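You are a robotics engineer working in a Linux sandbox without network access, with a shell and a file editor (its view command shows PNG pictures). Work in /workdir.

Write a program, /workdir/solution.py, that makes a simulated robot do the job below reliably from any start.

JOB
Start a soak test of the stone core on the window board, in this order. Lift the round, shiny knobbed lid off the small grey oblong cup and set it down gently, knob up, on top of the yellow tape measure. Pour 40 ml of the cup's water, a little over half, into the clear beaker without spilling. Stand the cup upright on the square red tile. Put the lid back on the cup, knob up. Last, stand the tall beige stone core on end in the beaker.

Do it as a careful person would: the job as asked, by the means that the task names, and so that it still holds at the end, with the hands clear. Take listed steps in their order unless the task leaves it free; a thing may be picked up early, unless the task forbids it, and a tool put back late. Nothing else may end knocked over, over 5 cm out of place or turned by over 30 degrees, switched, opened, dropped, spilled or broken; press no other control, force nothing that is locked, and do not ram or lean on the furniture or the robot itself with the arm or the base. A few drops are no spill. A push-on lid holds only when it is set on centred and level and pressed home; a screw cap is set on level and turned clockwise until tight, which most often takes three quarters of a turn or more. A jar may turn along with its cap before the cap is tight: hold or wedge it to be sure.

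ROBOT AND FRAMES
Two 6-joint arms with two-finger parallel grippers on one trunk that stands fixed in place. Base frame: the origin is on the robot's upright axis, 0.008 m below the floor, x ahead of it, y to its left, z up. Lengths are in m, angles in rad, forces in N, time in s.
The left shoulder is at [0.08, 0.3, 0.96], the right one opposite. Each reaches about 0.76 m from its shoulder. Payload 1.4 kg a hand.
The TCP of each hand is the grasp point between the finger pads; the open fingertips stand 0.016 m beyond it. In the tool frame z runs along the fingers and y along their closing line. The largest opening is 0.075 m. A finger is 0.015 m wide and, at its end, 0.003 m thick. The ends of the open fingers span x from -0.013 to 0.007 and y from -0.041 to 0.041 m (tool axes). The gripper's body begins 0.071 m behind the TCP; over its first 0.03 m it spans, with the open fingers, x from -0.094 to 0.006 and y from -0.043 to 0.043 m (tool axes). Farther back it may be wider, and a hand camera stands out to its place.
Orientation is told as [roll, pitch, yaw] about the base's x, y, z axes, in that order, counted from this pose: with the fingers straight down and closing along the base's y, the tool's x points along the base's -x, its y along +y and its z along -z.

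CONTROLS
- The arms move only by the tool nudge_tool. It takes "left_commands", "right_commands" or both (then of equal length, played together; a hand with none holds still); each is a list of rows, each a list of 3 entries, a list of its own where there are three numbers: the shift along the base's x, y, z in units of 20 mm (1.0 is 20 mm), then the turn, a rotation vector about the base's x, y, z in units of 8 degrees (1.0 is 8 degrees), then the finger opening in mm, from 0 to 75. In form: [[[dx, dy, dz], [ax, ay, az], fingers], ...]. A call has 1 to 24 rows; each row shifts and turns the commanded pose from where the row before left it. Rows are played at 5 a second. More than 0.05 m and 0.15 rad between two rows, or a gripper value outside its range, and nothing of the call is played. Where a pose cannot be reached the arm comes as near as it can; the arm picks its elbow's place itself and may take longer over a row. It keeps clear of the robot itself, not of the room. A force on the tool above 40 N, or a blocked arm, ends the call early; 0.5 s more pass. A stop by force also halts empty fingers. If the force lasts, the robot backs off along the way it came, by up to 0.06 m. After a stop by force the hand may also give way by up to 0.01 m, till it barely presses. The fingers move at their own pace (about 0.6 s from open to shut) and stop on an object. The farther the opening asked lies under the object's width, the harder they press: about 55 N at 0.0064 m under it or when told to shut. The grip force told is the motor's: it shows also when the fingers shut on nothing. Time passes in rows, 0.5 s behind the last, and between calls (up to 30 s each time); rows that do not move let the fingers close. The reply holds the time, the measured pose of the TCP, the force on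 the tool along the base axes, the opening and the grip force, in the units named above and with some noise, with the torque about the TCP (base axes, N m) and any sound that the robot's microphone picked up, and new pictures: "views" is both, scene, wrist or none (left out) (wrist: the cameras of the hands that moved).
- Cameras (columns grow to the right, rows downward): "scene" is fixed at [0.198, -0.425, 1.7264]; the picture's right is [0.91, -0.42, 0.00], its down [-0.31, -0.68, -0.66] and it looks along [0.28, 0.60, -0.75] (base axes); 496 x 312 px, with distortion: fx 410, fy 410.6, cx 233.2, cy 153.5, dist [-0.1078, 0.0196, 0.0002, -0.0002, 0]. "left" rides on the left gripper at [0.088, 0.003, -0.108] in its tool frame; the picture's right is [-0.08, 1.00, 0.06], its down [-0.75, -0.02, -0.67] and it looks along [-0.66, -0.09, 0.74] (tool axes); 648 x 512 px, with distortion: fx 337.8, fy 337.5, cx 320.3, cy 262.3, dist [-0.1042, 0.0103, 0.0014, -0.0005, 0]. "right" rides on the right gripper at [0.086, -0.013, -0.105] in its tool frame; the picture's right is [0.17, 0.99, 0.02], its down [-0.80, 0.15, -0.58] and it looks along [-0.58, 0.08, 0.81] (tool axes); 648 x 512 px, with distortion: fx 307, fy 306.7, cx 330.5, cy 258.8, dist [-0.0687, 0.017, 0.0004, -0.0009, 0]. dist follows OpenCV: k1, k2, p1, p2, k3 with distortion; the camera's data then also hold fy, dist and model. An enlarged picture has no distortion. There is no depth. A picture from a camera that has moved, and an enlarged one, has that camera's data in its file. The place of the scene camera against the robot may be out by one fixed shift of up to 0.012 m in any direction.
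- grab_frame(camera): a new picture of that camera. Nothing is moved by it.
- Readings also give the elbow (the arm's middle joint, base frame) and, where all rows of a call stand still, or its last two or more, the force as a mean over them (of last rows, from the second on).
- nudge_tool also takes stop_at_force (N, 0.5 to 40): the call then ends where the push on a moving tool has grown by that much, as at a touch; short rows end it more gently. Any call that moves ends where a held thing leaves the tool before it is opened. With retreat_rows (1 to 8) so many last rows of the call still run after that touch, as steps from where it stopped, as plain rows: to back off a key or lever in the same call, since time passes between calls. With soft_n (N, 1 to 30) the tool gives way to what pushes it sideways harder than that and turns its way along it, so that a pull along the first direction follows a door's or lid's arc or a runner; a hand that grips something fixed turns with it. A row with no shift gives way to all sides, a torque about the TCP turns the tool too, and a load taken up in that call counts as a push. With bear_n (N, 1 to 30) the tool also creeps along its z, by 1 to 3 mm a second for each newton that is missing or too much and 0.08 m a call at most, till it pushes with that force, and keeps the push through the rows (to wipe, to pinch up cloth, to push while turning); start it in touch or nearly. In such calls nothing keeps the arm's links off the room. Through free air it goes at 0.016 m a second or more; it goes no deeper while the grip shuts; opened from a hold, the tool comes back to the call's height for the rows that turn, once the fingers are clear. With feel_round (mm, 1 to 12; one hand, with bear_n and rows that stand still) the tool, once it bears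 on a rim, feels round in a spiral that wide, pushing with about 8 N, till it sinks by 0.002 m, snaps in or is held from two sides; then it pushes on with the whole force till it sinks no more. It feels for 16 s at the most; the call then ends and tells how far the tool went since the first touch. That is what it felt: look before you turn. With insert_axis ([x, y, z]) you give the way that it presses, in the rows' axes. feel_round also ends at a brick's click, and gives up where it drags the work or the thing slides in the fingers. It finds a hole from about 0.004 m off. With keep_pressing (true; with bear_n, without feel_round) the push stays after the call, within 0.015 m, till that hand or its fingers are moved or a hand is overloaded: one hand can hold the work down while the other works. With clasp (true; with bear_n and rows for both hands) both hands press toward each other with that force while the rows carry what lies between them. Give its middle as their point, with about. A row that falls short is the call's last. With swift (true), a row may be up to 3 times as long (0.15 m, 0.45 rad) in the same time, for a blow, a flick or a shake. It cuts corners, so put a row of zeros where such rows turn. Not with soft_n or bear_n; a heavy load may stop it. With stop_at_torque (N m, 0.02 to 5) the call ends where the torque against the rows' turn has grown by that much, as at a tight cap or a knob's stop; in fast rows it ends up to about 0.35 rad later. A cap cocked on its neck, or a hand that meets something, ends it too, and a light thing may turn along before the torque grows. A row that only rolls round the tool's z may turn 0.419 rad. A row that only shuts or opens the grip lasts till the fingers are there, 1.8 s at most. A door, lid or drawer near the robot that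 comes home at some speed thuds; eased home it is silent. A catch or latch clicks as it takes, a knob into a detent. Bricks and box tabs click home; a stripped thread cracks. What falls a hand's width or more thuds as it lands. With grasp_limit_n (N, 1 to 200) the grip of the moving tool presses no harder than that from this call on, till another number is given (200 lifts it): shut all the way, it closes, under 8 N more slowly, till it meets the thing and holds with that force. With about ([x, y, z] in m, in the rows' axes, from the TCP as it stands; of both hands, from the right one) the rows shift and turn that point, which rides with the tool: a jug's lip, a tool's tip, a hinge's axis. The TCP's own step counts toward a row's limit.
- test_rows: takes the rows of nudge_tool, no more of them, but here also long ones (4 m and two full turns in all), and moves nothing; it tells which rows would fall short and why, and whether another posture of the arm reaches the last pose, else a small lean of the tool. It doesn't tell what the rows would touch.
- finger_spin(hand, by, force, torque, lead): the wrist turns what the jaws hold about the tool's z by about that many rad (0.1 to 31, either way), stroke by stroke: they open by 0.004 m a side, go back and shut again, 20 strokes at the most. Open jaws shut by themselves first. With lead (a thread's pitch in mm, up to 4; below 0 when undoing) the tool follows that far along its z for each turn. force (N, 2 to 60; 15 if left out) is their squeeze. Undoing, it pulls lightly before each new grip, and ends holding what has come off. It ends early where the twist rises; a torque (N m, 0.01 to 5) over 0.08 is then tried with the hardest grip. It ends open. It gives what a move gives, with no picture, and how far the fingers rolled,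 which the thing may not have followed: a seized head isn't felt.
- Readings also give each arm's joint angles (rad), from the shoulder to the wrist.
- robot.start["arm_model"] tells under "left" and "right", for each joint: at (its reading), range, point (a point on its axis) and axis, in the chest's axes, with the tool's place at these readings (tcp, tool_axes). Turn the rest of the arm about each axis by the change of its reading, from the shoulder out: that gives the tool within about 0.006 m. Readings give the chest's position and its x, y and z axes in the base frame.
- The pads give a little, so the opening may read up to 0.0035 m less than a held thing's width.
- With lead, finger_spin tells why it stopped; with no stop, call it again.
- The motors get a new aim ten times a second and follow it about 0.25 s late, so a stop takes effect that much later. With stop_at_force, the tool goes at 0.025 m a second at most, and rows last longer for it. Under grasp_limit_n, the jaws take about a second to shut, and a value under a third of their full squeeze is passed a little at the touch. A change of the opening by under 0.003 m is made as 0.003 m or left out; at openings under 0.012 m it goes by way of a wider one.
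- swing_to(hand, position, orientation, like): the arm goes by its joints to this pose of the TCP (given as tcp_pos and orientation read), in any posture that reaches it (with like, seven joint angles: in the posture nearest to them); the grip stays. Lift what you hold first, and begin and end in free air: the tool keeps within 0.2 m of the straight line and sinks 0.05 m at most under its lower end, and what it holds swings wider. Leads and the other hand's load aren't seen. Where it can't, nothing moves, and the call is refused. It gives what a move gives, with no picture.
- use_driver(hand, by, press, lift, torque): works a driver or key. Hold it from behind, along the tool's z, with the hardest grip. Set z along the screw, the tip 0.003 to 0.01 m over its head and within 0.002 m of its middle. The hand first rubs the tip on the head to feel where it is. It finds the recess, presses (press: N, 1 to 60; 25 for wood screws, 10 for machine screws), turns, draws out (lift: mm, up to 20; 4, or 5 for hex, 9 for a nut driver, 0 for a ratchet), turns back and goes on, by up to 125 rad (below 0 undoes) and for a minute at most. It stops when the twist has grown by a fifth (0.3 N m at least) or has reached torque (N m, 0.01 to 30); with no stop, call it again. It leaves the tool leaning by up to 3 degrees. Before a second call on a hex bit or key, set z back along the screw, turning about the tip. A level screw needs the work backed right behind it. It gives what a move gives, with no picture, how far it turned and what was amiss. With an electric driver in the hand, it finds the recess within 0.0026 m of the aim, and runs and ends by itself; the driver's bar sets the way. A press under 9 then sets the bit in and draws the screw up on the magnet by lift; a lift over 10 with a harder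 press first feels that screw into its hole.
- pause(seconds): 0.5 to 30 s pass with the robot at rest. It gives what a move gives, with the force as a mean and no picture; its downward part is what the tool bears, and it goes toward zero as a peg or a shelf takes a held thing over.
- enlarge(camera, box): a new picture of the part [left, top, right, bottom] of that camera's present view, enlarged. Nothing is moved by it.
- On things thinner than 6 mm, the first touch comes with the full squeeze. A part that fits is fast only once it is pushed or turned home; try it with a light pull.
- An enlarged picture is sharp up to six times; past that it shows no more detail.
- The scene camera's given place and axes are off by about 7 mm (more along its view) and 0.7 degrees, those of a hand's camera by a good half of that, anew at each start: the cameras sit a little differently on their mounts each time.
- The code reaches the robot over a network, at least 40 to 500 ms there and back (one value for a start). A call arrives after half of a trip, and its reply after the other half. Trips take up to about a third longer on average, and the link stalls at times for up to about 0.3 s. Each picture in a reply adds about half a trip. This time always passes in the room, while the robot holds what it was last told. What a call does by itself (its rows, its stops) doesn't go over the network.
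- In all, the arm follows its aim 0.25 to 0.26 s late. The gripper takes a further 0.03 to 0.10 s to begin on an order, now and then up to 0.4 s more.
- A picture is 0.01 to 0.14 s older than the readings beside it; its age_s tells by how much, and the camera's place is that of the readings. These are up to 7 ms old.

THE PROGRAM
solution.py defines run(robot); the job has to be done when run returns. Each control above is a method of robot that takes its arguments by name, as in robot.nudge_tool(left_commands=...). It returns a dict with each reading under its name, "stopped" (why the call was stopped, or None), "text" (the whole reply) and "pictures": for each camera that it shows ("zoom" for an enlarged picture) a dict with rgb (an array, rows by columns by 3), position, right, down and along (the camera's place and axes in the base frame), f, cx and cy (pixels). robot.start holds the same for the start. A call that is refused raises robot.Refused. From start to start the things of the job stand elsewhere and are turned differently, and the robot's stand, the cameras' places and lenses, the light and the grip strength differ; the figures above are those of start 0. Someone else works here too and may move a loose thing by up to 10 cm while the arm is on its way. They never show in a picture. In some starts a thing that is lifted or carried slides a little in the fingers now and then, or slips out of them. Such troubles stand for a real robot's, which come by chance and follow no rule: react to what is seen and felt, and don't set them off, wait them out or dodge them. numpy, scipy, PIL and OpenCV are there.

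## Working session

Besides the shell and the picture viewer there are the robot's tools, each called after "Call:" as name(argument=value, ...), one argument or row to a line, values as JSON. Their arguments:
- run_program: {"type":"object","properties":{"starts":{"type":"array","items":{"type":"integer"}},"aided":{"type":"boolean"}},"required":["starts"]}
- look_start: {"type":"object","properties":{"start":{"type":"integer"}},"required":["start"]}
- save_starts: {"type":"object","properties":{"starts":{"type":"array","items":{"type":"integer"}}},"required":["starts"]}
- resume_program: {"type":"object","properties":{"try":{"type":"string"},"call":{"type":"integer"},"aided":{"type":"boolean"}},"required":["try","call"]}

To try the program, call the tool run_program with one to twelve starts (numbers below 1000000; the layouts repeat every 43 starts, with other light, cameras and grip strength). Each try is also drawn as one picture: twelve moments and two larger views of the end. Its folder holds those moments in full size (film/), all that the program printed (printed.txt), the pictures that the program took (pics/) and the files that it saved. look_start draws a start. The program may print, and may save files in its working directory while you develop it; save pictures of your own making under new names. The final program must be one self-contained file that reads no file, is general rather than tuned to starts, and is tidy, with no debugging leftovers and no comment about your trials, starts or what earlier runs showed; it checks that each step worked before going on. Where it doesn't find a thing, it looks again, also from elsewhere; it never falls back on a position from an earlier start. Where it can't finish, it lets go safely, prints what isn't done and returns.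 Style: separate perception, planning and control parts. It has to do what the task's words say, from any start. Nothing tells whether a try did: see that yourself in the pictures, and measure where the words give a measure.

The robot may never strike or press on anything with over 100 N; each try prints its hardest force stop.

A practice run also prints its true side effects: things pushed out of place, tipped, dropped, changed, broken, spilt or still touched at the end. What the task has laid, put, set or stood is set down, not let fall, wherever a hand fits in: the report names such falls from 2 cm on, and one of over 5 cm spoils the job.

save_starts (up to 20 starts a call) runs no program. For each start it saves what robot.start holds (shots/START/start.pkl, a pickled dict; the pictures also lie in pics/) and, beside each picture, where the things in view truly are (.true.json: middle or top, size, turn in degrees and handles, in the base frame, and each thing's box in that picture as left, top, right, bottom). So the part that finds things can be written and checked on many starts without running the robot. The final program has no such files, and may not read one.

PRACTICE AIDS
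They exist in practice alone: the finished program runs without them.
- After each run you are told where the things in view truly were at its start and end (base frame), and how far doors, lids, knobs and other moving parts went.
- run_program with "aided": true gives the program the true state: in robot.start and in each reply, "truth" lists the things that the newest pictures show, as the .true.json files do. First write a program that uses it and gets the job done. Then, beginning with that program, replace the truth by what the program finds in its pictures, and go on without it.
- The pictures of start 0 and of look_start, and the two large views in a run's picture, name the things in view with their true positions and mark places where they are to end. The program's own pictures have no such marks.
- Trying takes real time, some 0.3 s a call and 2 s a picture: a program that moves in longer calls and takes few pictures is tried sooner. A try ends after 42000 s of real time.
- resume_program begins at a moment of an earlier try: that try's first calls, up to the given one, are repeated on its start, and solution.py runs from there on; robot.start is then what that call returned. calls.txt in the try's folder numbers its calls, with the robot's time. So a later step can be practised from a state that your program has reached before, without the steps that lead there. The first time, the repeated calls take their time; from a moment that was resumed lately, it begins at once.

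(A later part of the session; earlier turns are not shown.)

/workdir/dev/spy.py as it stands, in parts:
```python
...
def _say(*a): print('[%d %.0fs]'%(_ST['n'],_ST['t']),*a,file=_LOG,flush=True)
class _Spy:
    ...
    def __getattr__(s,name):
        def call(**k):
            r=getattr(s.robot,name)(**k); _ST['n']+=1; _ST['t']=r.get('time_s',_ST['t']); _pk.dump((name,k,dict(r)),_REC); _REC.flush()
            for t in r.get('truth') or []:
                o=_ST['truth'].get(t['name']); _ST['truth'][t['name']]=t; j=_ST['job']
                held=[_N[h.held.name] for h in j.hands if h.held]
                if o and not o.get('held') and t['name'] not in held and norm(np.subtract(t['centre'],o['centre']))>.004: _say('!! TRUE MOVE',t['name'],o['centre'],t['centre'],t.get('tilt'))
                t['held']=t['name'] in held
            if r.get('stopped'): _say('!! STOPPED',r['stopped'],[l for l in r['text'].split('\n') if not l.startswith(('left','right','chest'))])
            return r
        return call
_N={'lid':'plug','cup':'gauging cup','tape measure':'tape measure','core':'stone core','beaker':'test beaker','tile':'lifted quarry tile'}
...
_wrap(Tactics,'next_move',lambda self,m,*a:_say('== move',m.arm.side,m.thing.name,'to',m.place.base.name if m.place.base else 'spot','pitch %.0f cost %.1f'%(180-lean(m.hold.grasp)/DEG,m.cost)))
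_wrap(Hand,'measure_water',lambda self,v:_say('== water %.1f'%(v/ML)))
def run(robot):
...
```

```bash
cd /workdir && sed -i "s/_wrap(Hand,'measure_water',lambda self,v:/_wrap(Hand,'measure_water',lambda self,v,*a:/" dev/spy.py && python3 - <<'E'
s=open('dev/spy.py').read()
s=s.replace("            return r\n        return call","            elif 'leant' in r.get('text','') or 'out of reach' in r.get('text','') or 'sound' in r.get('text',''): _say('!! TEXT',[l for l in r['text'].split('\\n') if not l.startswith(('left','right','chest'))])\n            return r\n        return call")
open('dev/spy.py','w').write(s)
E
cat runs/013_start29/trace.txt | cut -c1-260; cat src/50_planning.py
```

```text
[1 4s]    mv r 14 at [ 200 -450 1060] err [-0.4 -0.5  3.7] [-0.5 -0.2 -0.3] open 74.9
[2 6s]    mv l 8 at [ 290  299 1060] err [-1.4  1.3 -0.4] [-0.   0.2  0.4] open 74.9
[3 8s]    mv l 4 at [ 299  300 1080] err [-0.8  0.6  0.3] [-0.1 -0.  -0. ] open 74.9
[5 10s]    mv l 6 at [ 339  180 1070] err [-0.6  0.7  0.3] [ 0.3 -0.2  0.3] open 74.9
[7 13s]    mv l 12 at [ 390  260 1170] err [-2.2  1.3  1.6] [ 0.1 -0.2  0.4] open 74.9
[9 15s]    mv l 7 at [ 300  200 1070] err [-1.9  0.7 -0.1] [-0.2  0.1 -0.1] open 74.9
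[11 18s]    mv l 9 at [ 250  129 1139] err [ 0.2 -0.9 -1. ] [-0.2  0.2 -0. ] open 74.9
[13 21s]    mv l 10 at [ 369   89 1080] err [-0.8 -1.2  1.1] [-0.4 -0.  -0.2] open 74.9
[15 23s]    mv l 8 at [ 300  280 1069] err [-1.5  1.2 -0.2] [-0.1 -0.   0.2] open 74.9
[17 28s]    mv l 13 at [ 379   40 1080] err [-0.2  0.   0.2] [-0.   0.3 -0. ] open 74.9
[19 42s]    mv l 11 at [112  54 998] err [-0.9 -0.5  0.5] [-0.1  0.2 -0.2] open 74.9
[20 42s]      align False [0. 0. 0.] [0. 0. 0.]
[20 42s]    look
[20 42s]      vs truth
[21 46s]    mv l 12 at [ 362   14 1089] err [0.4 0.4 1.3] [-0.1 -0.  -0.1] open 74.9
[22 46s]    look +tape 74/76 [-0.2  0.2 -0.1] +core 83/93 [ 1.8 -0.1 -0.1] +beak 31/85 [0.1 0.2 0. ]
[22 46s]      vs truth tape [ 3 -6  1] core [ 5 -7  0] beak [ 4 -6  0]
[23 49s]    mv l 5 at [ 388   -2 1089] err [-0.6  0.1  0.8] [-0.2 -0.1 -0.6] open 74.9
[24 49s]    look +tape 77/89 [ 0.3  0.4 -0.1] +core 86/91 [1.3 0.1 0. ] +beak 64/80 [0.  0.5 0.4] .tile 23/84 [-0.6  1.  -0.1]
[24 49s]      vs truth tape [ 3 -6  1] core [ 6 -7  0] beak [ 4 -6  0]
[25 52s]    mv l 6 at [ 439  106 1037] err [ 0.8  0.9 -0.4] [ 0.1  0.  -0.1] open 74.9
[26 52s]    look +lid 59/55 [-0.9 -0.6  0.2] +tape 100/61 [ 0.2 -0.   0.1] +core 87/56 [ 2.3 -2.  -1.3] +beak 72/85 [-0.4 -0.4  0.4] .tile 28/94 [-0.5 -0.3 -0. ]
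[26 52s]      vs truth lid [-41 240 -75] tape [ 4 -6  1] core [ 6 -8 -2] beak [ 4 -6  0]
[27 55s]    mv l 5 at [ 473  175 1012] err [-0.3 -0.5  0.9] [ 0.1  0.  -0.4] open 74.9
[28 55s]    look +lid 100/67 [-3.3  1.6  1.2] +tape 100/63 [-1.   1.5 -0. ] +core 74/98 [ 1.3 -0.5 -0.6] +beak 82/81 [ 1.  -0.1 -0.1] +tile 56/97 [ 0.6 -0.4 -0.6]
[28 55s]      vs truth lid [-44 241 -74] cup [ 31 227   0] tape [ 3 -5  1] core [ 6 -8 -1] beak [ 5 -6  0] tile [ 7 -6 -1]
[28 55s] >> left back_off cpu 18
[29 59s]    mv l 8 at [ 420  184 1057] err [-0.4 -0.7 -1.3] [-0.   0.3 -0.2] open 74.9
[29 59s] >> left back_off cpu 18
[30 61s]    mv l 8 at [ 368  194 1102] err [-0.4  0.3  0.1] [-0.2  0.2 -0.4] open 74.9
[30 61s] >> left back_off cpu 18
[31 64s]    mv l 8 at [ 315  203 1147] err [-0.1  0.3  0.9] [-0.3 -0.  -0.3] open 74.9
[31 64s] >> left back_off cpu 19
[32 66s]    mv l 8 at [ 262  213 1192] err [-0.   0.6  1.3] [-0.2 -0.3 -0.1] open 74.9
[32 66s] >> left back_off cpu 19
[33 68s]    mv l 5 at [ 238  217 1212] err [ 0.8 -0.5 -0.2] [-0.2  0.2 -0.5] open 74.9
[33 68s] >> left back_off cpu 19
[34 70s]    mv l 3 at [ 238  217 1212] err [ 0.9 -0.5 -0.2] [-0.2  0.2 -0.5] open 74.9
[34 70s] >> left back_off cpu 19
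[35 71s]    mv l 3 at [ 238  217 1212] err [ 0.9 -0.5 -0.2] [-0.2  0.2 -0.5] open 74.9
[35 71s] >> left back_off cpu 20
[36 72s]    mv l 3 at [ 238  217 1212] err [ 0.9 -0.5 -0.2] [-0.2  0.2 -0.5] open 74.9
[37 75s]    mv l 10 at [ 230  430 1059] err [-0.7  1.  -1.6] [-0.3  0.2 -0.2] open 74.9
[37 75s] end cpu 20
# ======================================================================================
# Planning
# ======================================================================================

SPINS = pose(rotation=about(2, np.arange(0, 360, 10) * DEG))
STAND_OFF, LIFT = 0.07, 0.025
NO_CARGO = np.zeros((0, 3))


def backed(tools, distance=STAND_OFF):
    """Tool poses drawn back along their fingers."""
    return shifted(tools, -distance * tools[..., :3, 2])


def cheapest(options):
    return min(options, key=lambda option: option.cost)


def same_poses(thing):
    """The poses in which a thing looks just as it stands."""
    return thing.pose @ SPINS[::1 if thing.shape.round else len(SPINS) // 2]


def turned_like(thing, frame):
    """Of the poses in which a thing looks as it stands, the one that is turned like a frame."""
    frames = same_poses(thing)
    return frames[(frames[:, :3, 0] @ frame[:3, 0]).argmax()]


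def squared(grip, grasp):
    """A thing's pose in the tool frame, once the fingers have shut on it near a grasp."""
    off = grip @ grasp
    return pose(off[:3, 3] * [1, 0, 1], about(1, np.arctan2(-off[2, 0], off[0, 0]))) @ inv(grasp)


@dataclass
class Grasps:
    """The tool's poses in a thing's frame, and their costs, for gripping a width with a force."""
    tools: np.ndarray
    costs: np.ndarray
    width: float
    force: float

    @property
    def opening(self):
        """How wide the fingers open for them."""
        return self.width + 0.014

    @classmethod
    def by_knob(cls):
        pitch = np.arange(20, 66, 5)
        tools = backed(pose(0.022 * UP, aimed(pitch * DEG, 0)), 0.009)
        return cls(tools, ((pitch - 35) / 20)**2, 0.019, 40)

    @classmethod
    def across_cup(cls):
        pitch, offset, height = grid(np.arange(10, 71, 10), [-0.02, -0.003, 0.014], [0.056, 0.064])
        lever = offset - (0.071 - height) * np.tan(pitch * DEG)
        costs = ((pitch - 40) / 50)**2 + (lever / 0.025)**2 + 50 * (height - 0.056)
        return cls(pose(np.c_[offset, 0 * offset, height], aimed(pitch * DEG, 0)), costs, 0.06, 45)

    @classmethod
    def by_cup_wall(cls):
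        """For moving the cup out of a place where the hand has no room around it."""
        pitch, heading, end = grid([30, 40, 50], [0, np.pi], [0, 1])
        walls = pose(rotation=about(2, end * np.pi / 2)) @ pose(
            [0, 0.0282, 0.068] + np.outer(end, [0, 0.02, 0]), about(0, -HOLLOW.SLOPE))
        tools = walls @ pose(rotation=aimed(pitch * DEG, heading))
        return cls(tools, 4 + ((pitch - 35) / 30)**2, 0.003, 45)

    @classmethod
    def across_core(cls):
        pitch, height = grid(np.arange(30, 91, 10), [0.116, 0.128])
        costs = ((pitch - 50) / 50)**2 + (height - 0.116) / 0.04
        return cls(pose(np.outer(height, UP), aimed(pitch * DEG, 0)), costs, 0.056, 60)


GRASPS = {LID: [Grasps.by_knob()], CORE: [Grasps.across_core()],
          CUP: [Grasps.across_cup(), Grasps.by_cup_wall()]}


def pouring(beaker, side, heading, veer, tilt):
    """The cup's poses with its lip over the beaker, as low as the beaker's rim lets it be.

    It is tilted toward a side of its own, which points to a heading; that veers as it tilts.
    """
    side, heading, tilt = np.broadcast_arrays(side, heading + veer * (1 - tilt), tilt)
    rotation = about(2, heading) @ about(1, tilt) @ about(2, -side)
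    lip = HOLLOW.rim[(about(2, side)[..., 0] @ HOLLOW.rim.T).argmax(-1)]
    frames = pose(beaker.top - 0.01 * about(2, heading)[..., 0], rotation) @ pose(-lip)
    points = apply(frames, np.linspace(lip, lip * [0.93, 0.88, 0], 12, axis=-2)) - beaker.top
    outside = np.maximum(norm(points[..., :2], axis=-1) - 0.045, 0)
    return shifted(frames, UP * (0.011 - (points[..., 2] + outside).min(-1, keepdims=True)))


@dataclass
class Hold:
    """A thing's pose, the tool's pose in the thing's frame, and what that choice costs."""
    frame: np.ndarray
    grasp: np.ndarray
    cost: float


class Planner:
    """Weighs poses and ways for a hand and its cargo, among all but the thing that it handles."""

    def __init__(self, arm, scene, thing, opening, cargo=NO_CARGO):
        self.linkage, self.blocks = arm.errors.linkage, arm.blocks
        self.board, self.laden = scene.board, len(cargo) > 0
        column = self.linkage.base + np.r_[ring(-0.3, 0.06, count=12), ring(0.1, 0.06, count=12)]
        self.obstacles = [*scene.obstacles(thing), Solid(DECK), Solid(column)]
        stalk = np.linspace(arm.mount[:3, 3], MOTOR.mean(0), 5)
        self.points = np.vstack([*both_fingers(np.r_[FINGER, skin(FINGER, 0.03)], opening),
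                                 skin(PALM, 0.04), MOTOR, stalk, apply(arm.mount, CAMERA), cargo])
        self.radii = np.r_[np.zeros(len(self.points) + len(KNUCKLE)), [ARM_RADIUS] * 4]

    def _clearance(self, tools, joints):
        _, places, axes = self.linkage.forward(joints)
        _, elbow, wrist, swivel = np.moveaxis(places, -2, 0)
        x, y = axes[..., 4, :], axes[..., 3, :]
        knuckle = apply(pose(swivel, np.stack([x, y, np.cross(x, y)], -1)), KNUCKLE)
        links = np.stack([swivel, wrist, (3 * wrist + elbow) / 4, (wrist + elbow) / 2], -2)
        points = np.float32(np.concatenate([apply(tools, self.points), knuckle, links], -2))
        return np.stack([(solid.distance(points, 0.08) - self.radii).min(-1)
                         for solid in self.obstacles], -1)

    def _overhangs(self, tools):
        """Whether the cargo would miss the board if it fell."""
        return self.laden & ~self.board.covers(tools[..., :3, 3], 0.04)

    def _blocked(self, joints):
        """How often the arm was held up near each path."""
        return sum((norm(joints - block, axis=-1) < 0.25).any(-1) for block in self.blocks)

    def costs(self, paths, extra=0.0, most=12):
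        """What each path costs in closeness to joint limits and obstacles; inf if it won't do.

        Only the most promising paths are tested for obstacles, more only if none of these do.
        """
        joints, spare = self.linkage.inverse(paths)
        spare = spare.min(-1)
        strain = np.where(spare > 0.02, extra + (0.08 / np.maximum(spare, 0.02))**2, np.inf)
        strain += 0.1 * (joints[..., 4:]**2).sum(-1).mean(-1) + 5 * self._blocked(joints)
        costs, order = np.full(len(paths), np.inf), np.argsort(strain)[:np.isfinite(strain).sum()]
        for first in range(0, len(order), most):
            some = order[first:first + most]
            if strain[some[0]] > costs.min() - 0.5 * first / most:
                break
            room = self._clearance(paths[some], joints[some]).min(-2)
            crowding = ((0.016 / room)**2 - 0.16).sum(-1)
            costs[some] = np.where(room.min(-1) > 0.004, strain[some] + crowding, np.inf)
        return costs

    def allows(self, path):
        """Whether a path is just about within reach and clear."""
        joints, spare = self.linkage.inverse(path)
        return spare.min() > 0 and self._clearance(path, joints).min() > 0.001

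    def hold(self, frames, choices, extra=0.0, rise=LIFT):
        """The best of a thing's poses and of its grasps, for taking it up or setting it down."""
        tools = (frames[:, None] @ choices).reshape(-1, 4, 4)
        stations = [backed(tools), backed(tools, STAND_OFF / 2), tools, shifted(tools, UP * rise)]
        costs = self.costs(np.stack(stations, 1), np.tile(extra, len(frames)))
        frame, grasp = divmod(costs.argmin(), len(choices))
        return Hold(frames[frame], choices[grasp], costs.min())

    def pour(self, beaker, grasp):
        """The side, heading and veer for pouring with a grasp, and the cost."""
        ways = np.column_stack(grid(np.array([-58, -45, -32, 32, 45, 58]) * DEG,
                                    np.arange(0, 360, 20) * DEG, [-0.7, 0, 0.7]))
        frames = pouring(beaker, *ways.T[..., None], np.array([0, 20, 35, 45, 55, 69]) * DEG)
        costs = self.costs(frames @ grasp, abs(abs(ways[:, 0]) - 45 * DEG))
        return ways[costs.argmin()], costs.min()

    def route(self, start, goal):
        """A clear path: direct, or lifted, drawn in and turned into line with the arm."""
        reach = max(norm((end[:3, 3] - self.linkage.base)[:2]) for end in (start, goal))
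        radii = {0.17, *(max(reach - pull, 0.21) for pull in (0, 0.05, 0.12, 0.22, 1))}
        paths = np.array([self._detour(start, goal, *how) for how in product(
            (-1, 0, 0.03, 0.06, 0.1, 0.15), radii, (0, 0.7))])
        steps = norm(np.diff(paths[..., :3, 3], axis=1, prepend=paths[:, :1, :3, 3]), axis=2)
        joints, spares = self.linkage.inverse(paths)
        efforts = ((steps * (1 + self._overhangs(paths))).sum(1) + self._blocked(joints)
                   + 0.05 * abs(np.diff(joints, axis=1)).sum((1, 2)))
        efforts[spares.min(1) < min(0.02, *spares[0, [0, -1]]) - 0.01] = np.inf
        best, least = None, np.inf
        for k in np.argsort(efforts):
            if efforts[k] >= least:
                break
            room = self._clearance(paths[k], joints[k])
            cost = efforts[k] + self._risk(room, steps[k].cumsum()[:, None])
            if cost < least:
                best, least = paths[k], cost
        if best is None:
            raise Trouble("there is no clear way for the hand")
        return best

    def _detour(self, start, goal, lift, radius, ease):
        base, height = self.linkage.base, max(start[2, 3], goal[2, 3]) + lift
        outward = [(end[:3, 3] - base) * [1, 1, 0] for end in (start, goal)]
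        first, second = (
            pose(end[:3, 3] + UP * max(height - end[2, 3], 0) + out * min(radius / norm(out) - 1, 0),
                 about(2, ease * np.arcsin(end[:3, 1] @ out / norm(out))) @ end[:3, :3])
            for end, out in zip((start, goal), outward))
        return np.vstack([line(start, first, count=8), arc(first, second, base),
                          line(second, goal, count=8)])

    @staticmethod
    def _risk(room, run):
        """A path has to have room, less so near its ends if these are tight."""
        wanted = np.minimum(np.minimum(room[0] + run / 5, room[-1] + (run[-1] - run) / 5), 0.027)
        if (room < np.minimum(np.minimum(room[0], room[-1]) - 0.004, 0.005)).any():
            return np.inf
        return (np.maximum(wanted - room, 0).max(0)**2).sum() / 0.02**2

    def outlook(self, tools, shown, near):
        """Of poses that show these shares of something, a good one close to a pose."""
        away = step_between(near, tools)
        extra = (8 * norm(away[:, :3], axis=1) + norm(away[:, 3:], axis=1) + self._overhangs(tools)
                 + np.interp(shown, [0.3, 0.6, 1], [15, 1.6, 0], left=np.inf))
        costs = self.costs(tools[:, None], extra / 3)
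        if np.isinf(costs.min()):
            raise NoOutlook("there is no place to look from")
        return tools[costs.argmin()]


def viewpoints(arm, target, laden):
    """Tool poses with a target before the camera; a laden hand tilts no more than it has to."""
    headings = bearing(target - arm.errors.linkage.base) + np.arange(-45, 46, 15) * DEG
    if laden:
        rotation = arm.aim[:3, :3] @ about(1, max(115 * DEG - lean(arm.aim), 0))
        rotations = about(2, headings + np.pi / 2 - bearing(rotation[:, 1])) @ rotation
    else:
        rotations = aimed(*grid(np.arange(10, 51, 8) * DEG, headings[1::2]))
    spots = grid([0.07, 0.04, 0.01, -0.03], np.linspace(-0.1, 0.1, 5), np.arange(0.03, 0.32, 0.04))
    return (pose(target, rotations)[:, None] @ pose(-np.column_stack(spots))).reshape(-1, 4, 4)


@dataclass
class Place:
    """Where a thing is to stand: on a base, or without one at a spot of the board."""
    base: Thing = None
    spot: np.ndarray = None
    inside: bool = False

    @property
    def point(self):
        if self.base is None:
            return self.spot[:3, 3]
        return self.base.foot + BEAKER_FLOOR * UP if self.inside else self.base.top

    @property
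    def rise(self):
        """How high over it a thing has to arrive."""
        return 0.11 if self.inside else LIFT

    def holds(self, thing):
        """Whether a thing stands there, well within the edges of the base."""
        if self.base is None:
            return norm(thing.foot - self.point) < 0.02
        off = abs((thing.foot - self.point) @ self.base.pose[:3, :3])
        leeway = {CUP: (0.008, 0.0045), TILE: (0.02, 0.02)}.get(self.base.shape, (0.011, 0.011))
        return not thing.missing and (off < (*leeway, 0.006)).all()

    def frames(self, thing):
        """The poses that a thing may have there."""
        if self.base is None:
            return same_poses(replace(thing, pose=self.spot))
        return pose(self.point) @ SPINS


@dataclass
class Move:
    """An arm takes a thing with a hold, which is one of some grasps, to bring it to a place."""
    arm: object
    thing: Thing
    grasps: Grasps
    hold: Hold
    place: Place
    cost: float


class Tactics:
    """Chooses the arm and the grasp for a task, and a move that makes way for it if need be."""

    SECOND_ARM, DETOUR = 1.0, 3.0

    def __init__(self, scene, arms):
        self.scene, self.arms = scene, arms

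    def next_move(self, thing, place, pour=False):
        """The move that brings a thing to a place, or the one that has to come before it."""
        core = self.scene.core
        uses = {arm: self._uses(arm, thing, place, pour) + k * self.SECOND_ARM
                for k, arm in enumerate(self.arms)}
        fair = min(costs.min() for costs in uses.values()) + self.DETOUR + 1
        best = self._first_move(thing, place, uses, fair)
        if best.cost > fair + self.DETOUR and thing is not core:
            with core.supposed(shifted(core.pose, -UP)):
                freed = self._first_move(thing, place, uses, fair)

            def afterwards():
                planner, hold = self._planner(freed.arm, thing, freed.grasps), freed.hold
                if norm(core.foot - freed.place.point) < 0.1:
                    return np.inf
                return freed.cost + planner.hold(hold.frame[None], hold.grasp[None]).cost

            if freed.cost + self.DETOUR < best.cost:
                best = cheapest([best, *self._detours(core, afterwards)])
        if np.isinf(best.cost):
            raise Trouble(f"no hand can bring the {thing.name} to its place")
        return best

    def parking(self, hand):
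        """A free spot close by where a hand can set down what it holds."""
        def cost(place, crowding):
            hold = planner.hold(place.frames(thing), inv(hand.grip)[None])
            return hold.cost + crowding + 10 * norm(place.point - thing.foot)

        thing = hand.held
        planner = self._planner(hand, thing, hand.grasps)
        return min(self._free_spots(thing), key=lambda option: cost(*option))[0]

    def _first_move(self, thing, place, uses, fair):
        """The thing goes to its place at once if that costs little, else maybe by a free spot."""
        def direct():
            holds = {arm: self._planner(arm, thing, grasps).hold(same_poses(thing), grasps.tools, use)
                     for arm, use in uses.items()}
            return cheapest(Move(arm, thing, grasps, hold, place, hold.cost)
                            for arm, hold in holds.items())

        grasps = GRASPS[thing.shape][0]
        move = direct()
        if move.cost < fair:
            return move
        return cheapest([move, *self._detours(thing, lambda: direct().cost)])

    def _planner(self, arm, thing, grasps, cargo=NO_CARGO):
        return Planner(arm, self.scene, thing, grasps.opening, cargo)

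    def _each_grasp(self, arm, thing, grasps, frames, rise=LIFT):
        planner = self._planner(arm, thing, grasps)
        return [planner.hold(frames, tool[None], cost, rise)
                for tool, cost in zip(grasps.tools, grasps.costs)]

    def _uses(self, arm, thing, place, pour):
        """What each grasp costs once the thing is in the hand."""
        grasps = GRASPS[thing.shape][0]
        holds = self._each_grasp(arm, thing, grasps, place.frames(thing), place.rise)
        for hold in holds:
            if pour and np.isfinite(hold.cost):
                cargo = apply(inv(hold.grasp), thing.shape.skin)
                planner = self._planner(arm, thing, grasps, cargo)
                hold.cost += planner.pour(self.scene.beaker, hold.grasp)[1]
        return np.array([hold.cost for hold in holds])

    def _detours(self, thing, afterwards):
        """Moves of a thing to free spots, each with the cost of what follows."""
        spots = []
        for place, crowding in self._free_spots(thing):
            with thing.supposed(place.spot):
                spots.append((place, self.DETOUR + crowding + afterwards()))
        for arm, grasps in product(self.arms, GRASPS[thing.shape]):
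            planner = self._planner(arm, thing, grasps)
            takes = self._each_grasp(arm, thing, grasps, same_poses(thing))
            for place, later in spots:
                costs = [take.cost + later for take in takes]
                put = planner.hold(place.frames(thing), grasps.tools, costs)
                hold = next(take for take in takes if np.array_equal(take.grasp, put.grasp))
                yield Move(arm, thing, grasps, hold, place, put.cost)

    def _free_spots(self, thing):
        """Places on the bare board between the job's things, and how crowded each one is."""
        board = self.scene.board
        ends = [apply(inv(board.frame), each.foot)[1] for each in self.scene.things]
        own = np.clip(apply(inv(board.frame), thing.foot), [0.07, 0, 0], [0.2, 1, 0])
        others = grid(np.arange(0.07, 0.22, 0.02), np.arange(min(ends) + 0.05, max(ends), 0.02), 0)
        points = apply(board.frame, np.r_[[own], np.column_stack(others)])
        radius = norm(thing.shape.corners[:, :2], axis=1).max()
        room = np.min([solid.distance(points + 0.015 * UP, 0.12)
                       for solid in self.scene.obstacles(thing)[1:]], 0) - radius
        free = (room > 0.012) & board.covers(points, 0.055)
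        chosen = [0] if free[0] else []
        for k in np.argsort(-room + 0.05 * norm(points - thing.foot, axis=1)):
            if free[k] and all(norm(points[k] - points[j]) > 0.05 for j in chosen):
                chosen.append(k)
        headings = bearing(points - np.mean([arm.errors.linkage.base for arm in self.arms], 0))
        return [(Place(spot=pose(points[k], about(2, headings[k] + yaw))), (0.02 / room[k])**2)
                for k in chosen[:14] for yaw in ([0] if thing.shape.round else [-0.6, 0, 0.6])]
```

```bash
cd /workdir && cat src/40_finding.py src/25_things.py
```

```text
# ======================================================================================
# Perception: finding the things
# ======================================================================================

def stencil(mark, yaw):
    """The grain of a turned ring, to lay over the overhead grain."""
    corners = mark @ about(2, yaw).T
    points, tangents, _ = edge_points([(corners, np.roll(corners, -1, 0), 0)], 0.0005)
    half = int(abs(corners[:, :2]).max() / COARSE.step) + 3
    columns, rows = np.round(points[:, :2] / COARSE.step).astype(int).T + half
    directions = doubled(tangents).mean(0) - doubled(tangents)
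    image = np.zeros((2 * half + 1, 2 * half + 1, 2), np.float32)
    np.add.at(image, (rows, columns), directions / len(points))
    return cv2.GaussianBlur(image, (0, 0), 0.6)


def spot(shape, views, foot, area, count):
    """The likeliest poses of an upright shape with its foot at a height, by its marks."""
    yaws = [0] if shape.round else np.arange(0, 180, 7.5) * DEG
    scores = np.zeros((len(yaws), *area.shape), np.float32)
    for mark in shape.rings(shape.marks):
        edges = cv2.split(overhead_grain(views, foot + mark[0, 2]))
        for score, yaw in zip(scores, yaws):
            for image, kernel in zip(edges, cv2.split(stencil(mark, yaw))):
                score += cv2.filter2D(image, -1, kernel, borderType=cv2.BORDER_CONSTANT)
    best = scores.max(0)
    rows, columns = np.nonzero(area & (best == cv2.dilate(best, np.ones((9, 9)))))
    return [pose(COARSE.places(np.array([columns[k], rows[k]]), foot),
                 about(2, yaws[scores[:, rows[k], columns[k]].argmax()]))
            for k in np.argsort(-best[rows, columns])[:count]]


def gauge(view, cup):
    """How much water stands in the upright cup, by the highest clear waterline in a view."""
    freedoms = np.diag([0.001, 0.001, 0.001, 0.002, 0.002, 0.01])
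    frame = OutlineFitter(cup.shape.outline, [view], freedoms).refine(cup.pose).pose
    levels, scores = np.arange(HOLLOW.FLOOR + 0.001, 0.6 * HOLLOW.RIM, 0.0002), []
    for level in levels:
        corners = HOLLOW.waterline(level)
        points, tangents, shades = edge_points([(corners, np.roll(corners, -1, 0), -1)], 0.001)
        seen = HOLLOW.shows(apply(inv(frame), view.eye), points) & view.sees(apply(frame, points))
        scores.append(0)
        if seen.sum() >= 15:
            outline = apply(frame, points[seen]), tangents[seen] @ frame[:3, :3].T, shades[seen]
            probe = EdgeProbe(view, outline, 4)
            telling = probe.slopes(cup.foot, np.eye(6)[[2]])[:, 0]**2
            scores[-1] = np.average(probe.nearest(np.zeros(seen.sum()), 1.2)[1], weights=telling)
    peaks = find_peaks(scores, height=max(0.2, 0.6 * max(scores)), prominence=0.05)[0]
    return HOLLOW.volume(levels[peaks[-1]]) if len(peaks) else 0.0


def slides(view, shape, grip, count):
    """The likeliest poses of a shape that has slid far between the fingers."""
    def score(frame):
        points, tangents, _ = shape.outline(apply(inv(frame), view.eye))
        points, tangents = apply(frame, points), tangents @ frame[:3, :3].T
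        return len(points) and np.mean(
            sample(edges, view.project(points)[None]) * doubled(view.normals(points, tangents)))

    edges, up = grain(view.tones, 4), grip[:3, 2]
    ahead, down, tilt = grid(np.arange(-0.018, 0.019, 0.006), np.arange(-0.012, 0.029, 0.004),
                             np.arange(-24, 25, 4) * DEG)
    moved = shifted(grip, np.outer(ahead, np.cross([0, 1, 0], up)) - np.outer(down, up))
    return sorted(pose(rotation=about(1, tilt)) @ moved, key=score)[-count:]


def seat(view, thing, grip):
    """A held thing's pose in the tool frame: as it was, unless a view shows that it slid.

    None if it doesn't show near there.
    """
    view, shape = view.carried_to(np.eye(4)), thing.shape
    freedoms = np.diag([0.004, 0.0005, 0.004, 0.015, 0.06, 0.015])
    freedoms[3:, :3] = np.cross(freedoms[3:, 3:], grip[:3, 3])
    fitter = OutlineFitter(shape.outline, [view], freedoms)
    fit = fitter.fit(grip)
    if fit.merit < 0.4:
        fit = max(fit, *map(fitter.fit, slides(view, shape, grip, 8)), key=lambda each: each.merit)
    if fit.merit < 0.25:
        return None
    points = shape.outline(apply(inv(grip), view.eye))[0]
    shift = view.project(apply(fit.pose, points)) - view.project(apply(grip, points))
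    return fit.pose if norm(np.median(shift, 0)) > 3 else grip


class Scene:
    """The things on the board, kept up to date from every view."""

    def __init__(self, board):
        self.board = board
        self.tile = Thing("tile", TILE, 0.85)
        self.core = Thing("core", CORE, 0.7, mass=0.68)
        self.tape = Thing("tape measure", TAPE, 0.58)
        self.beaker = Thing("beaker", BEAKER, 0.48)
        self.lid = Thing("lid", LID, 0.64, mass=0.09)
        self.cup = Thing("cup", CUP, 0.55, mass=0.16)
        self.things = [self.lid, self.cup, self.tape, self.core, self.beaker, self.tile]

    def screens(self, *ignored):
        """What may hide a thing."""
        return [solid for thing in self.things
                if not (thing.missing or thing in ignored or thing is self.beaker)
                for solid in thing.solids()]

    def obstacles(self, *ignored):
        """What a hand has to keep clear of. A missing thing may stand anywhere near its place."""
        frame, tall = self.board.frame, (-0.4, 0.9)
        left = max(apply(inv(frame) @ thing.pose, thing.shape.corners)[:, 1].max()
                   for thing in self.things)
        board = box((-0.005, 0.5), (0, 1.4), (-0.4, 0))
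        window = box((BOARD_DEPTH, 0.6), (0, 1.4), tall)
        reveal = np.r_[box([0.06], (-0.7, 0.03), tall), box([0.3], (-0.7, 0.14), tall)]
        clutter = box((0.02, 0.3), (left + 0.005, 1.4), (0, 0.27))
        solids = [Solid(apply(frame, part)) for part in (board, window, reveal, clutter)]
        for thing in self.things:
            if thing.missing:
                around = np.r_[ring(0, 0.13, count=12), ring(thing.shape.height, 0.13, count=12)]
                solids.append(Solid(thing.foot + around))
            elif thing not in ignored:
                solids += thing.solids()
        return solids

    def discover(self, views):
        """Find all things in views from all round, and the size of the tape measure."""
        for thing in 2 * self.things:
            if thing.missing:
                self.find(thing, views)
        fits = {}
        for self.tape.shape in map(TAPE.scaled, np.arange(0.94, 1.13, 0.015)):
            fits[self.tape.shape] = self._fitter(self.tape, views).refine(self._grounded(self.tape))
        self.tape.shape = max(fits, key=lambda shape: fits[shape].score)
        self.tape.pose = fits[self.tape.shape].pose

    def find(self, thing, views):
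        """Look for a thing all over the board; tell whether it was found."""
        fitter = self._fitter(thing, views)
        area = self.board.covers(COARSE.plane(self.board.height), 0.005)
        fits = [fitter.refine(frame) for foot in self._footings(thing)
                for frame in spot(thing.shape, views, foot, area, 3)]
        fits = [fit for fit in fits if fit.shown > 0.5 and fit.support > thing.least]
        if fits:
            thing.pose, thing.missing = max(fits, key=lambda fit: fit.score).pose, False
        return bool(fits)

    def update(self, view, held=None):
        """Learn from a new view; gives the things that it showed."""
        self.board.align(view, self.screens())
        seen = [thing for thing in self.things if thing is not held and self.check(thing, view)]
        off = self.lid.foot - self.tape.top
        if not self.lid.missing and self.lid is not held and abs(off[2]) < 0.002:
            # The tape measure hardly shows under the lid, which marks its place instead.
            self.tape.pose = shifted(self.tape.pose, off * (norm(off) > 0.025))
            self.tape.missing = False
        return seen

    def check(self, thing, view):
        """Follow a thing in a view; tell whether it was seen."""
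        if thing.missing:
            return self.find(thing, [view])
        fit = self._fitter(thing, [view]).fit(self._grounded(thing))
        # A far or low view tells little about how far off a thing stands.
        sight = thing.foot - view.eye
        doubt = 1 - min(0.5 * sight[2] / (sight @ sight), 1, key=abs)**2
        away = about(2, bearing(sight))[:, 0]
        frame = shifted(fit.pose, doubt * away * (away @ (thing.foot - fit.pose[:3, 3])))
        in_place = norm(frame[:3, 3] - thing.foot) < 0.007
        least = thing.least - in_place * (0.12 + doubt * max(thing.least - 0.5, 0))
        if fit.shown > (0.3 if in_place else 0.5) and fit.support > least:
            if not in_place or fit.shown > (0.8 if thing is self.tape else 0.45):
                thing.pose = frame
            return True
        thing.missing = fit.shown > 0.5
        return thing.missing and self.find(thing, [view])

    def _fitter(self, thing, views):
        freedoms = np.diag([0.005, 0.005, 0.0003, 0, 0, 0 if thing.shape.round else 0.08])
        return OutlineFitter(thing.shape.outline, views, freedoms, self.screens(thing))

    def _footings(self, thing):
        """The heights at which a thing may stand."""
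        tile, cup = TILE.height, CUP.height
        rises = {self.lid: [cup, self.tape.shape.height, tile + cup, 0, tile],
                 self.cup: [0, tile], self.core: [0, BEAKER_FLOOR]}
        return self.board.height + np.array(rises.get(thing, [0]))

    def _grounded(self, thing):
        """A thing's pose, set upright on the nearest footing."""
        footings = self._footings(thing)
        foot = footings[abs(footings - thing.foot[2]).argmin()]
        return pose([*thing.foot[:2], foot], about(2, bearing(thing.pose[:3, 0])))
# ======================================================================================
# Models of the things
# ======================================================================================

def ring(height, half_length, half_width=None, radius=None, count=40):
    """A level circle, or a level oblong with round corners."""
    half_width, radius = half_width or half_length, radius or half_length
    angles = (np.arange(count) + 0.5) * 2 * np.pi / count
    outward = np.c_[np.cos(angles), np.sin(angles)]
    corners = np.sign(outward) * [half_length - radius, half_width - radius]
    return np.c_[corners + radius * outward / np.cos(np.pi / count), np.full(count, height)]


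def edge_points(edges, spacing):
    """Points, tangents and shades along groups of straight edges, each (begins, ends, shade).

    The shade is 1 if an edge is lighter on its right, -1 if on its left, 0 if that isn't known.
    """
    begins, ends = (np.vstack([group[k] for group in edges]) for k in (0, 1))
    shades = np.concatenate([np.full(len(group[0]), group[2]) for group in edges])
    lengths = norm(ends - begins, axis=1)
    run = np.cumsum(lengths)
    places = np.arange(spacing / 2, lengths.sum(), spacing)
    edge = np.searchsorted(run, places)
    tangents = (ends - begins)[edge] / lengths[edge, None]
    return ends[edge] - (run[edge] - places)[:, None] * tangents, tangents, shades[edge]


class Shape:
    """A thing's form, with the origin in the middle of its foot and x along its length.

    Each convex part is a stack of rings (mm). Lines are rings that show from above besides the
    parts' contours, each with its shade: 1 if it is lighter outside. Marks are the rings that
    the thing is first spotted by.
    """

    def __init__(self, parts, lines, marks, size=1.0):
        self.parts, self.lines, self.marks, self.size = parts, lines, marks, size
        self.meshes = [self.rings(part) for part in parts]
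        self.hulls = [self.rings(part, 12).reshape(-1, 3) for part in parts]
        self.corners = np.vstack(self.hulls)
        self.skin = skin(self.corners, 0.03)
        self.height = self.corners[:, 2].max()
        self.round = len(marks[0]) == 2

    def rings(self, rows, count=40):
        return np.array([ring(*np.multiply(row, self.size / 1000), count=count) for row in rows])

    def scaled(self, size):
        return Shape(self.parts, self.lines, self.marks, size)

    def outline(self, eye):
        """Points, tangents and shades of the edges that show from the eye."""
        edges = [(*pair, 0) for mesh in self.meshes for pair in self._contour(mesh, eye)]
        edges += [(line, np.roll(line, -1, 0), shade)
                  for line, shade in zip(self.rings(self.lines), self.lines.values())
                  if eye[2] > line[0, 2]]
        return edge_points(edges, 0.0025)

    @staticmethod
    def _contour(mesh, eye):
        beside = np.roll(mesh, -1, 1)
        normals = np.cross((beside - mesh)[1:], np.diff(mesh, axis=0))
        facing = (normals * (eye - mesh[1:])).sum(-1) > 0
        bands = np.vstack([eye[2] < mesh[0, :, 2], facing, eye[2] > mesh[-1, :, 2]])
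        level, rising = bands[1:] != bands[:-1], facing != np.roll(facing, 1, 1)
        return (mesh[level], beside[level]), (mesh[:-1][rising], mesh[1:][rising])


LID = Shape([[(0.3, 33.7), (4, 34), (6.5, 28), (8.5, 6)], [(9, 4), (17, 4)],
             [(17.4, 5), (19.5, 9.4), (25, 9.4), (27, 6)]], {(4.2, 33.7): -1}, [(4, 34)])
CUP = Shape([[(0, 39.3, 19.3, 5), (1.5, 42.7, 22.7, 8.3), (5, 44.2, 24.2, 9.8),
              (73.8, 50, 30, 11), (75, 49.2, 29.2, 10.2)]],
            {(74.7, 47.5, 27.5, 8.5): 1}, [(75, 48.7, 28.7, 10)])
BEAKER = Shape([[(0, 37.4), (89.5, 41)]],
               {(89.5, 37.5): 1, (89.5, 41): -1, (2.6, 35.1): -1}, [(89.5, 39.2), (2.6, 35.1)])
CORE = Shape([[(0, 27), (2.7, 27.7), (142.5, 27.7), (145, 25.2)]], {}, [(143, 27.3)])
TILE = Shape([[(0, 75, 75, 3), (17, 75, 75, 3), (19.5, 73, 73, 3)]], {}, [(18, 74.5, 74.5, 3)])
TAPE = Shape([[(0, 28, 21, 5), (4.6, 34, 28, 10), (12, 37.4, 29.4, 14.4),
               (37.6, 37.4, 29.4, 14.4), (47, 34.6, 26, 11.6), (52, 25, 17, 5)]],
             {(53, 13.6, 13.6, 1): 0}, [(54, 14, 14, 1), (44, 37, 29, 13)], 1.03)
SEARCHED = Shape([[(0, 80), (90, 80)]], {}, [(0, 80)])
BEAKER_FLOOR = 0.003


@dataclass(eq=False)
class Thing:
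    """A thing of the job. While it is missing, its pose is where it was last seen.

    It counts as seen where its outline has the least support. Its mass is in kg. Its poor eyes
    are the camera places from which it didn't show well.
    """
    name: str
    shape: Shape
    least: float
    mass: float = 0.0
    pose: np.ndarray = field(default_factory=pose)
    missing: bool = True
    poor_eyes: list = field(default_factory=list)

    @property
    def foot(self):
        return self.pose[:3, 3]

    @property
    def top(self):
        return apply(self.pose, self.shape.height * UP)

    @contextmanager
    def supposed(self, frame):
        """Let it stand elsewhere for a while, in thought."""
        self.pose, real = frame, self.pose
        try:
            yield
        finally:
            self.pose = real

    def solids(self, frame=None):
        """Its parts, where it stands or at another pose."""
        return [Solid(apply(self.pose if frame is None else frame, hull))
                for hull in self.shape.hulls]


class Hollow:
    """The inside of the cup, in the cup's frame."""

    FLOOR, RIM, SLOPE = 0.003, 0.075, 0.084
    # Water stops running while it still stands this high over the lip.
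    MENISCUS = 0.002

    def __init__(self):
        self.rim = self.waterline(self.RIM)
        self.mouth = Solid(np.r_[self.rim - 0.01 * UP, self.rim + 0.01 * UP])

    def waterline(self, level):
        inward = (self.RIM - level) * self.SLOPE
        return ring(level, 0.0475 - inward, 0.0275 - inward, 0.0085 - inward / 5)

    def volume(self, level, up=UP):
        """The volume under a level, which is counted along the direction that is up."""
        floor = self.waterline(self.FLOOR)
        begins, ends = np.r_[floor, floor], np.r_[self.rim, np.roll(floor, 1, 0)]
        first, second = begins @ up - level, ends @ up - level
        cut = first * second < 0
        shares = first[cut] / (first - second)[cut]
        wet = np.r_[floor[floor @ up < level], begins[cut] + shares[:, None] * (ends - begins)[cut]]
        return ConvexHull(wet, qhull_options="QJ").volume if cut.any() else 0.0

    def capacity(self, rotation):
        """What the cup keeps when it is tilted like this."""
        up = rotation[2]
        return self.volume(min((self.rim @ up).min() + self.MENISCUS, 0.9 * self.RIM * up[2]), up)

    def tilt_for(self, capacity, side):
        """How far the cup has to be tilted toward a side of its own to keep only so much."""
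        return brentq(lambda tilt: self.capacity(about(1, tilt) @ about(2, -side)) - capacity,
                      25 * DEG, 88 * DEG, xtol=1e-4)

    def shows(self, eye, points):
        """Whether points in it show through its mouth."""
        rise = np.maximum(eye[..., 2:], self.RIM + 1e-3) - points[..., 2:]
        crossings = points + (eye - points) * (self.RIM - points[..., 2:]) / rise
        return self.mouth.distance(crossings) < -0.002


HOLLOW = Hollow()
```

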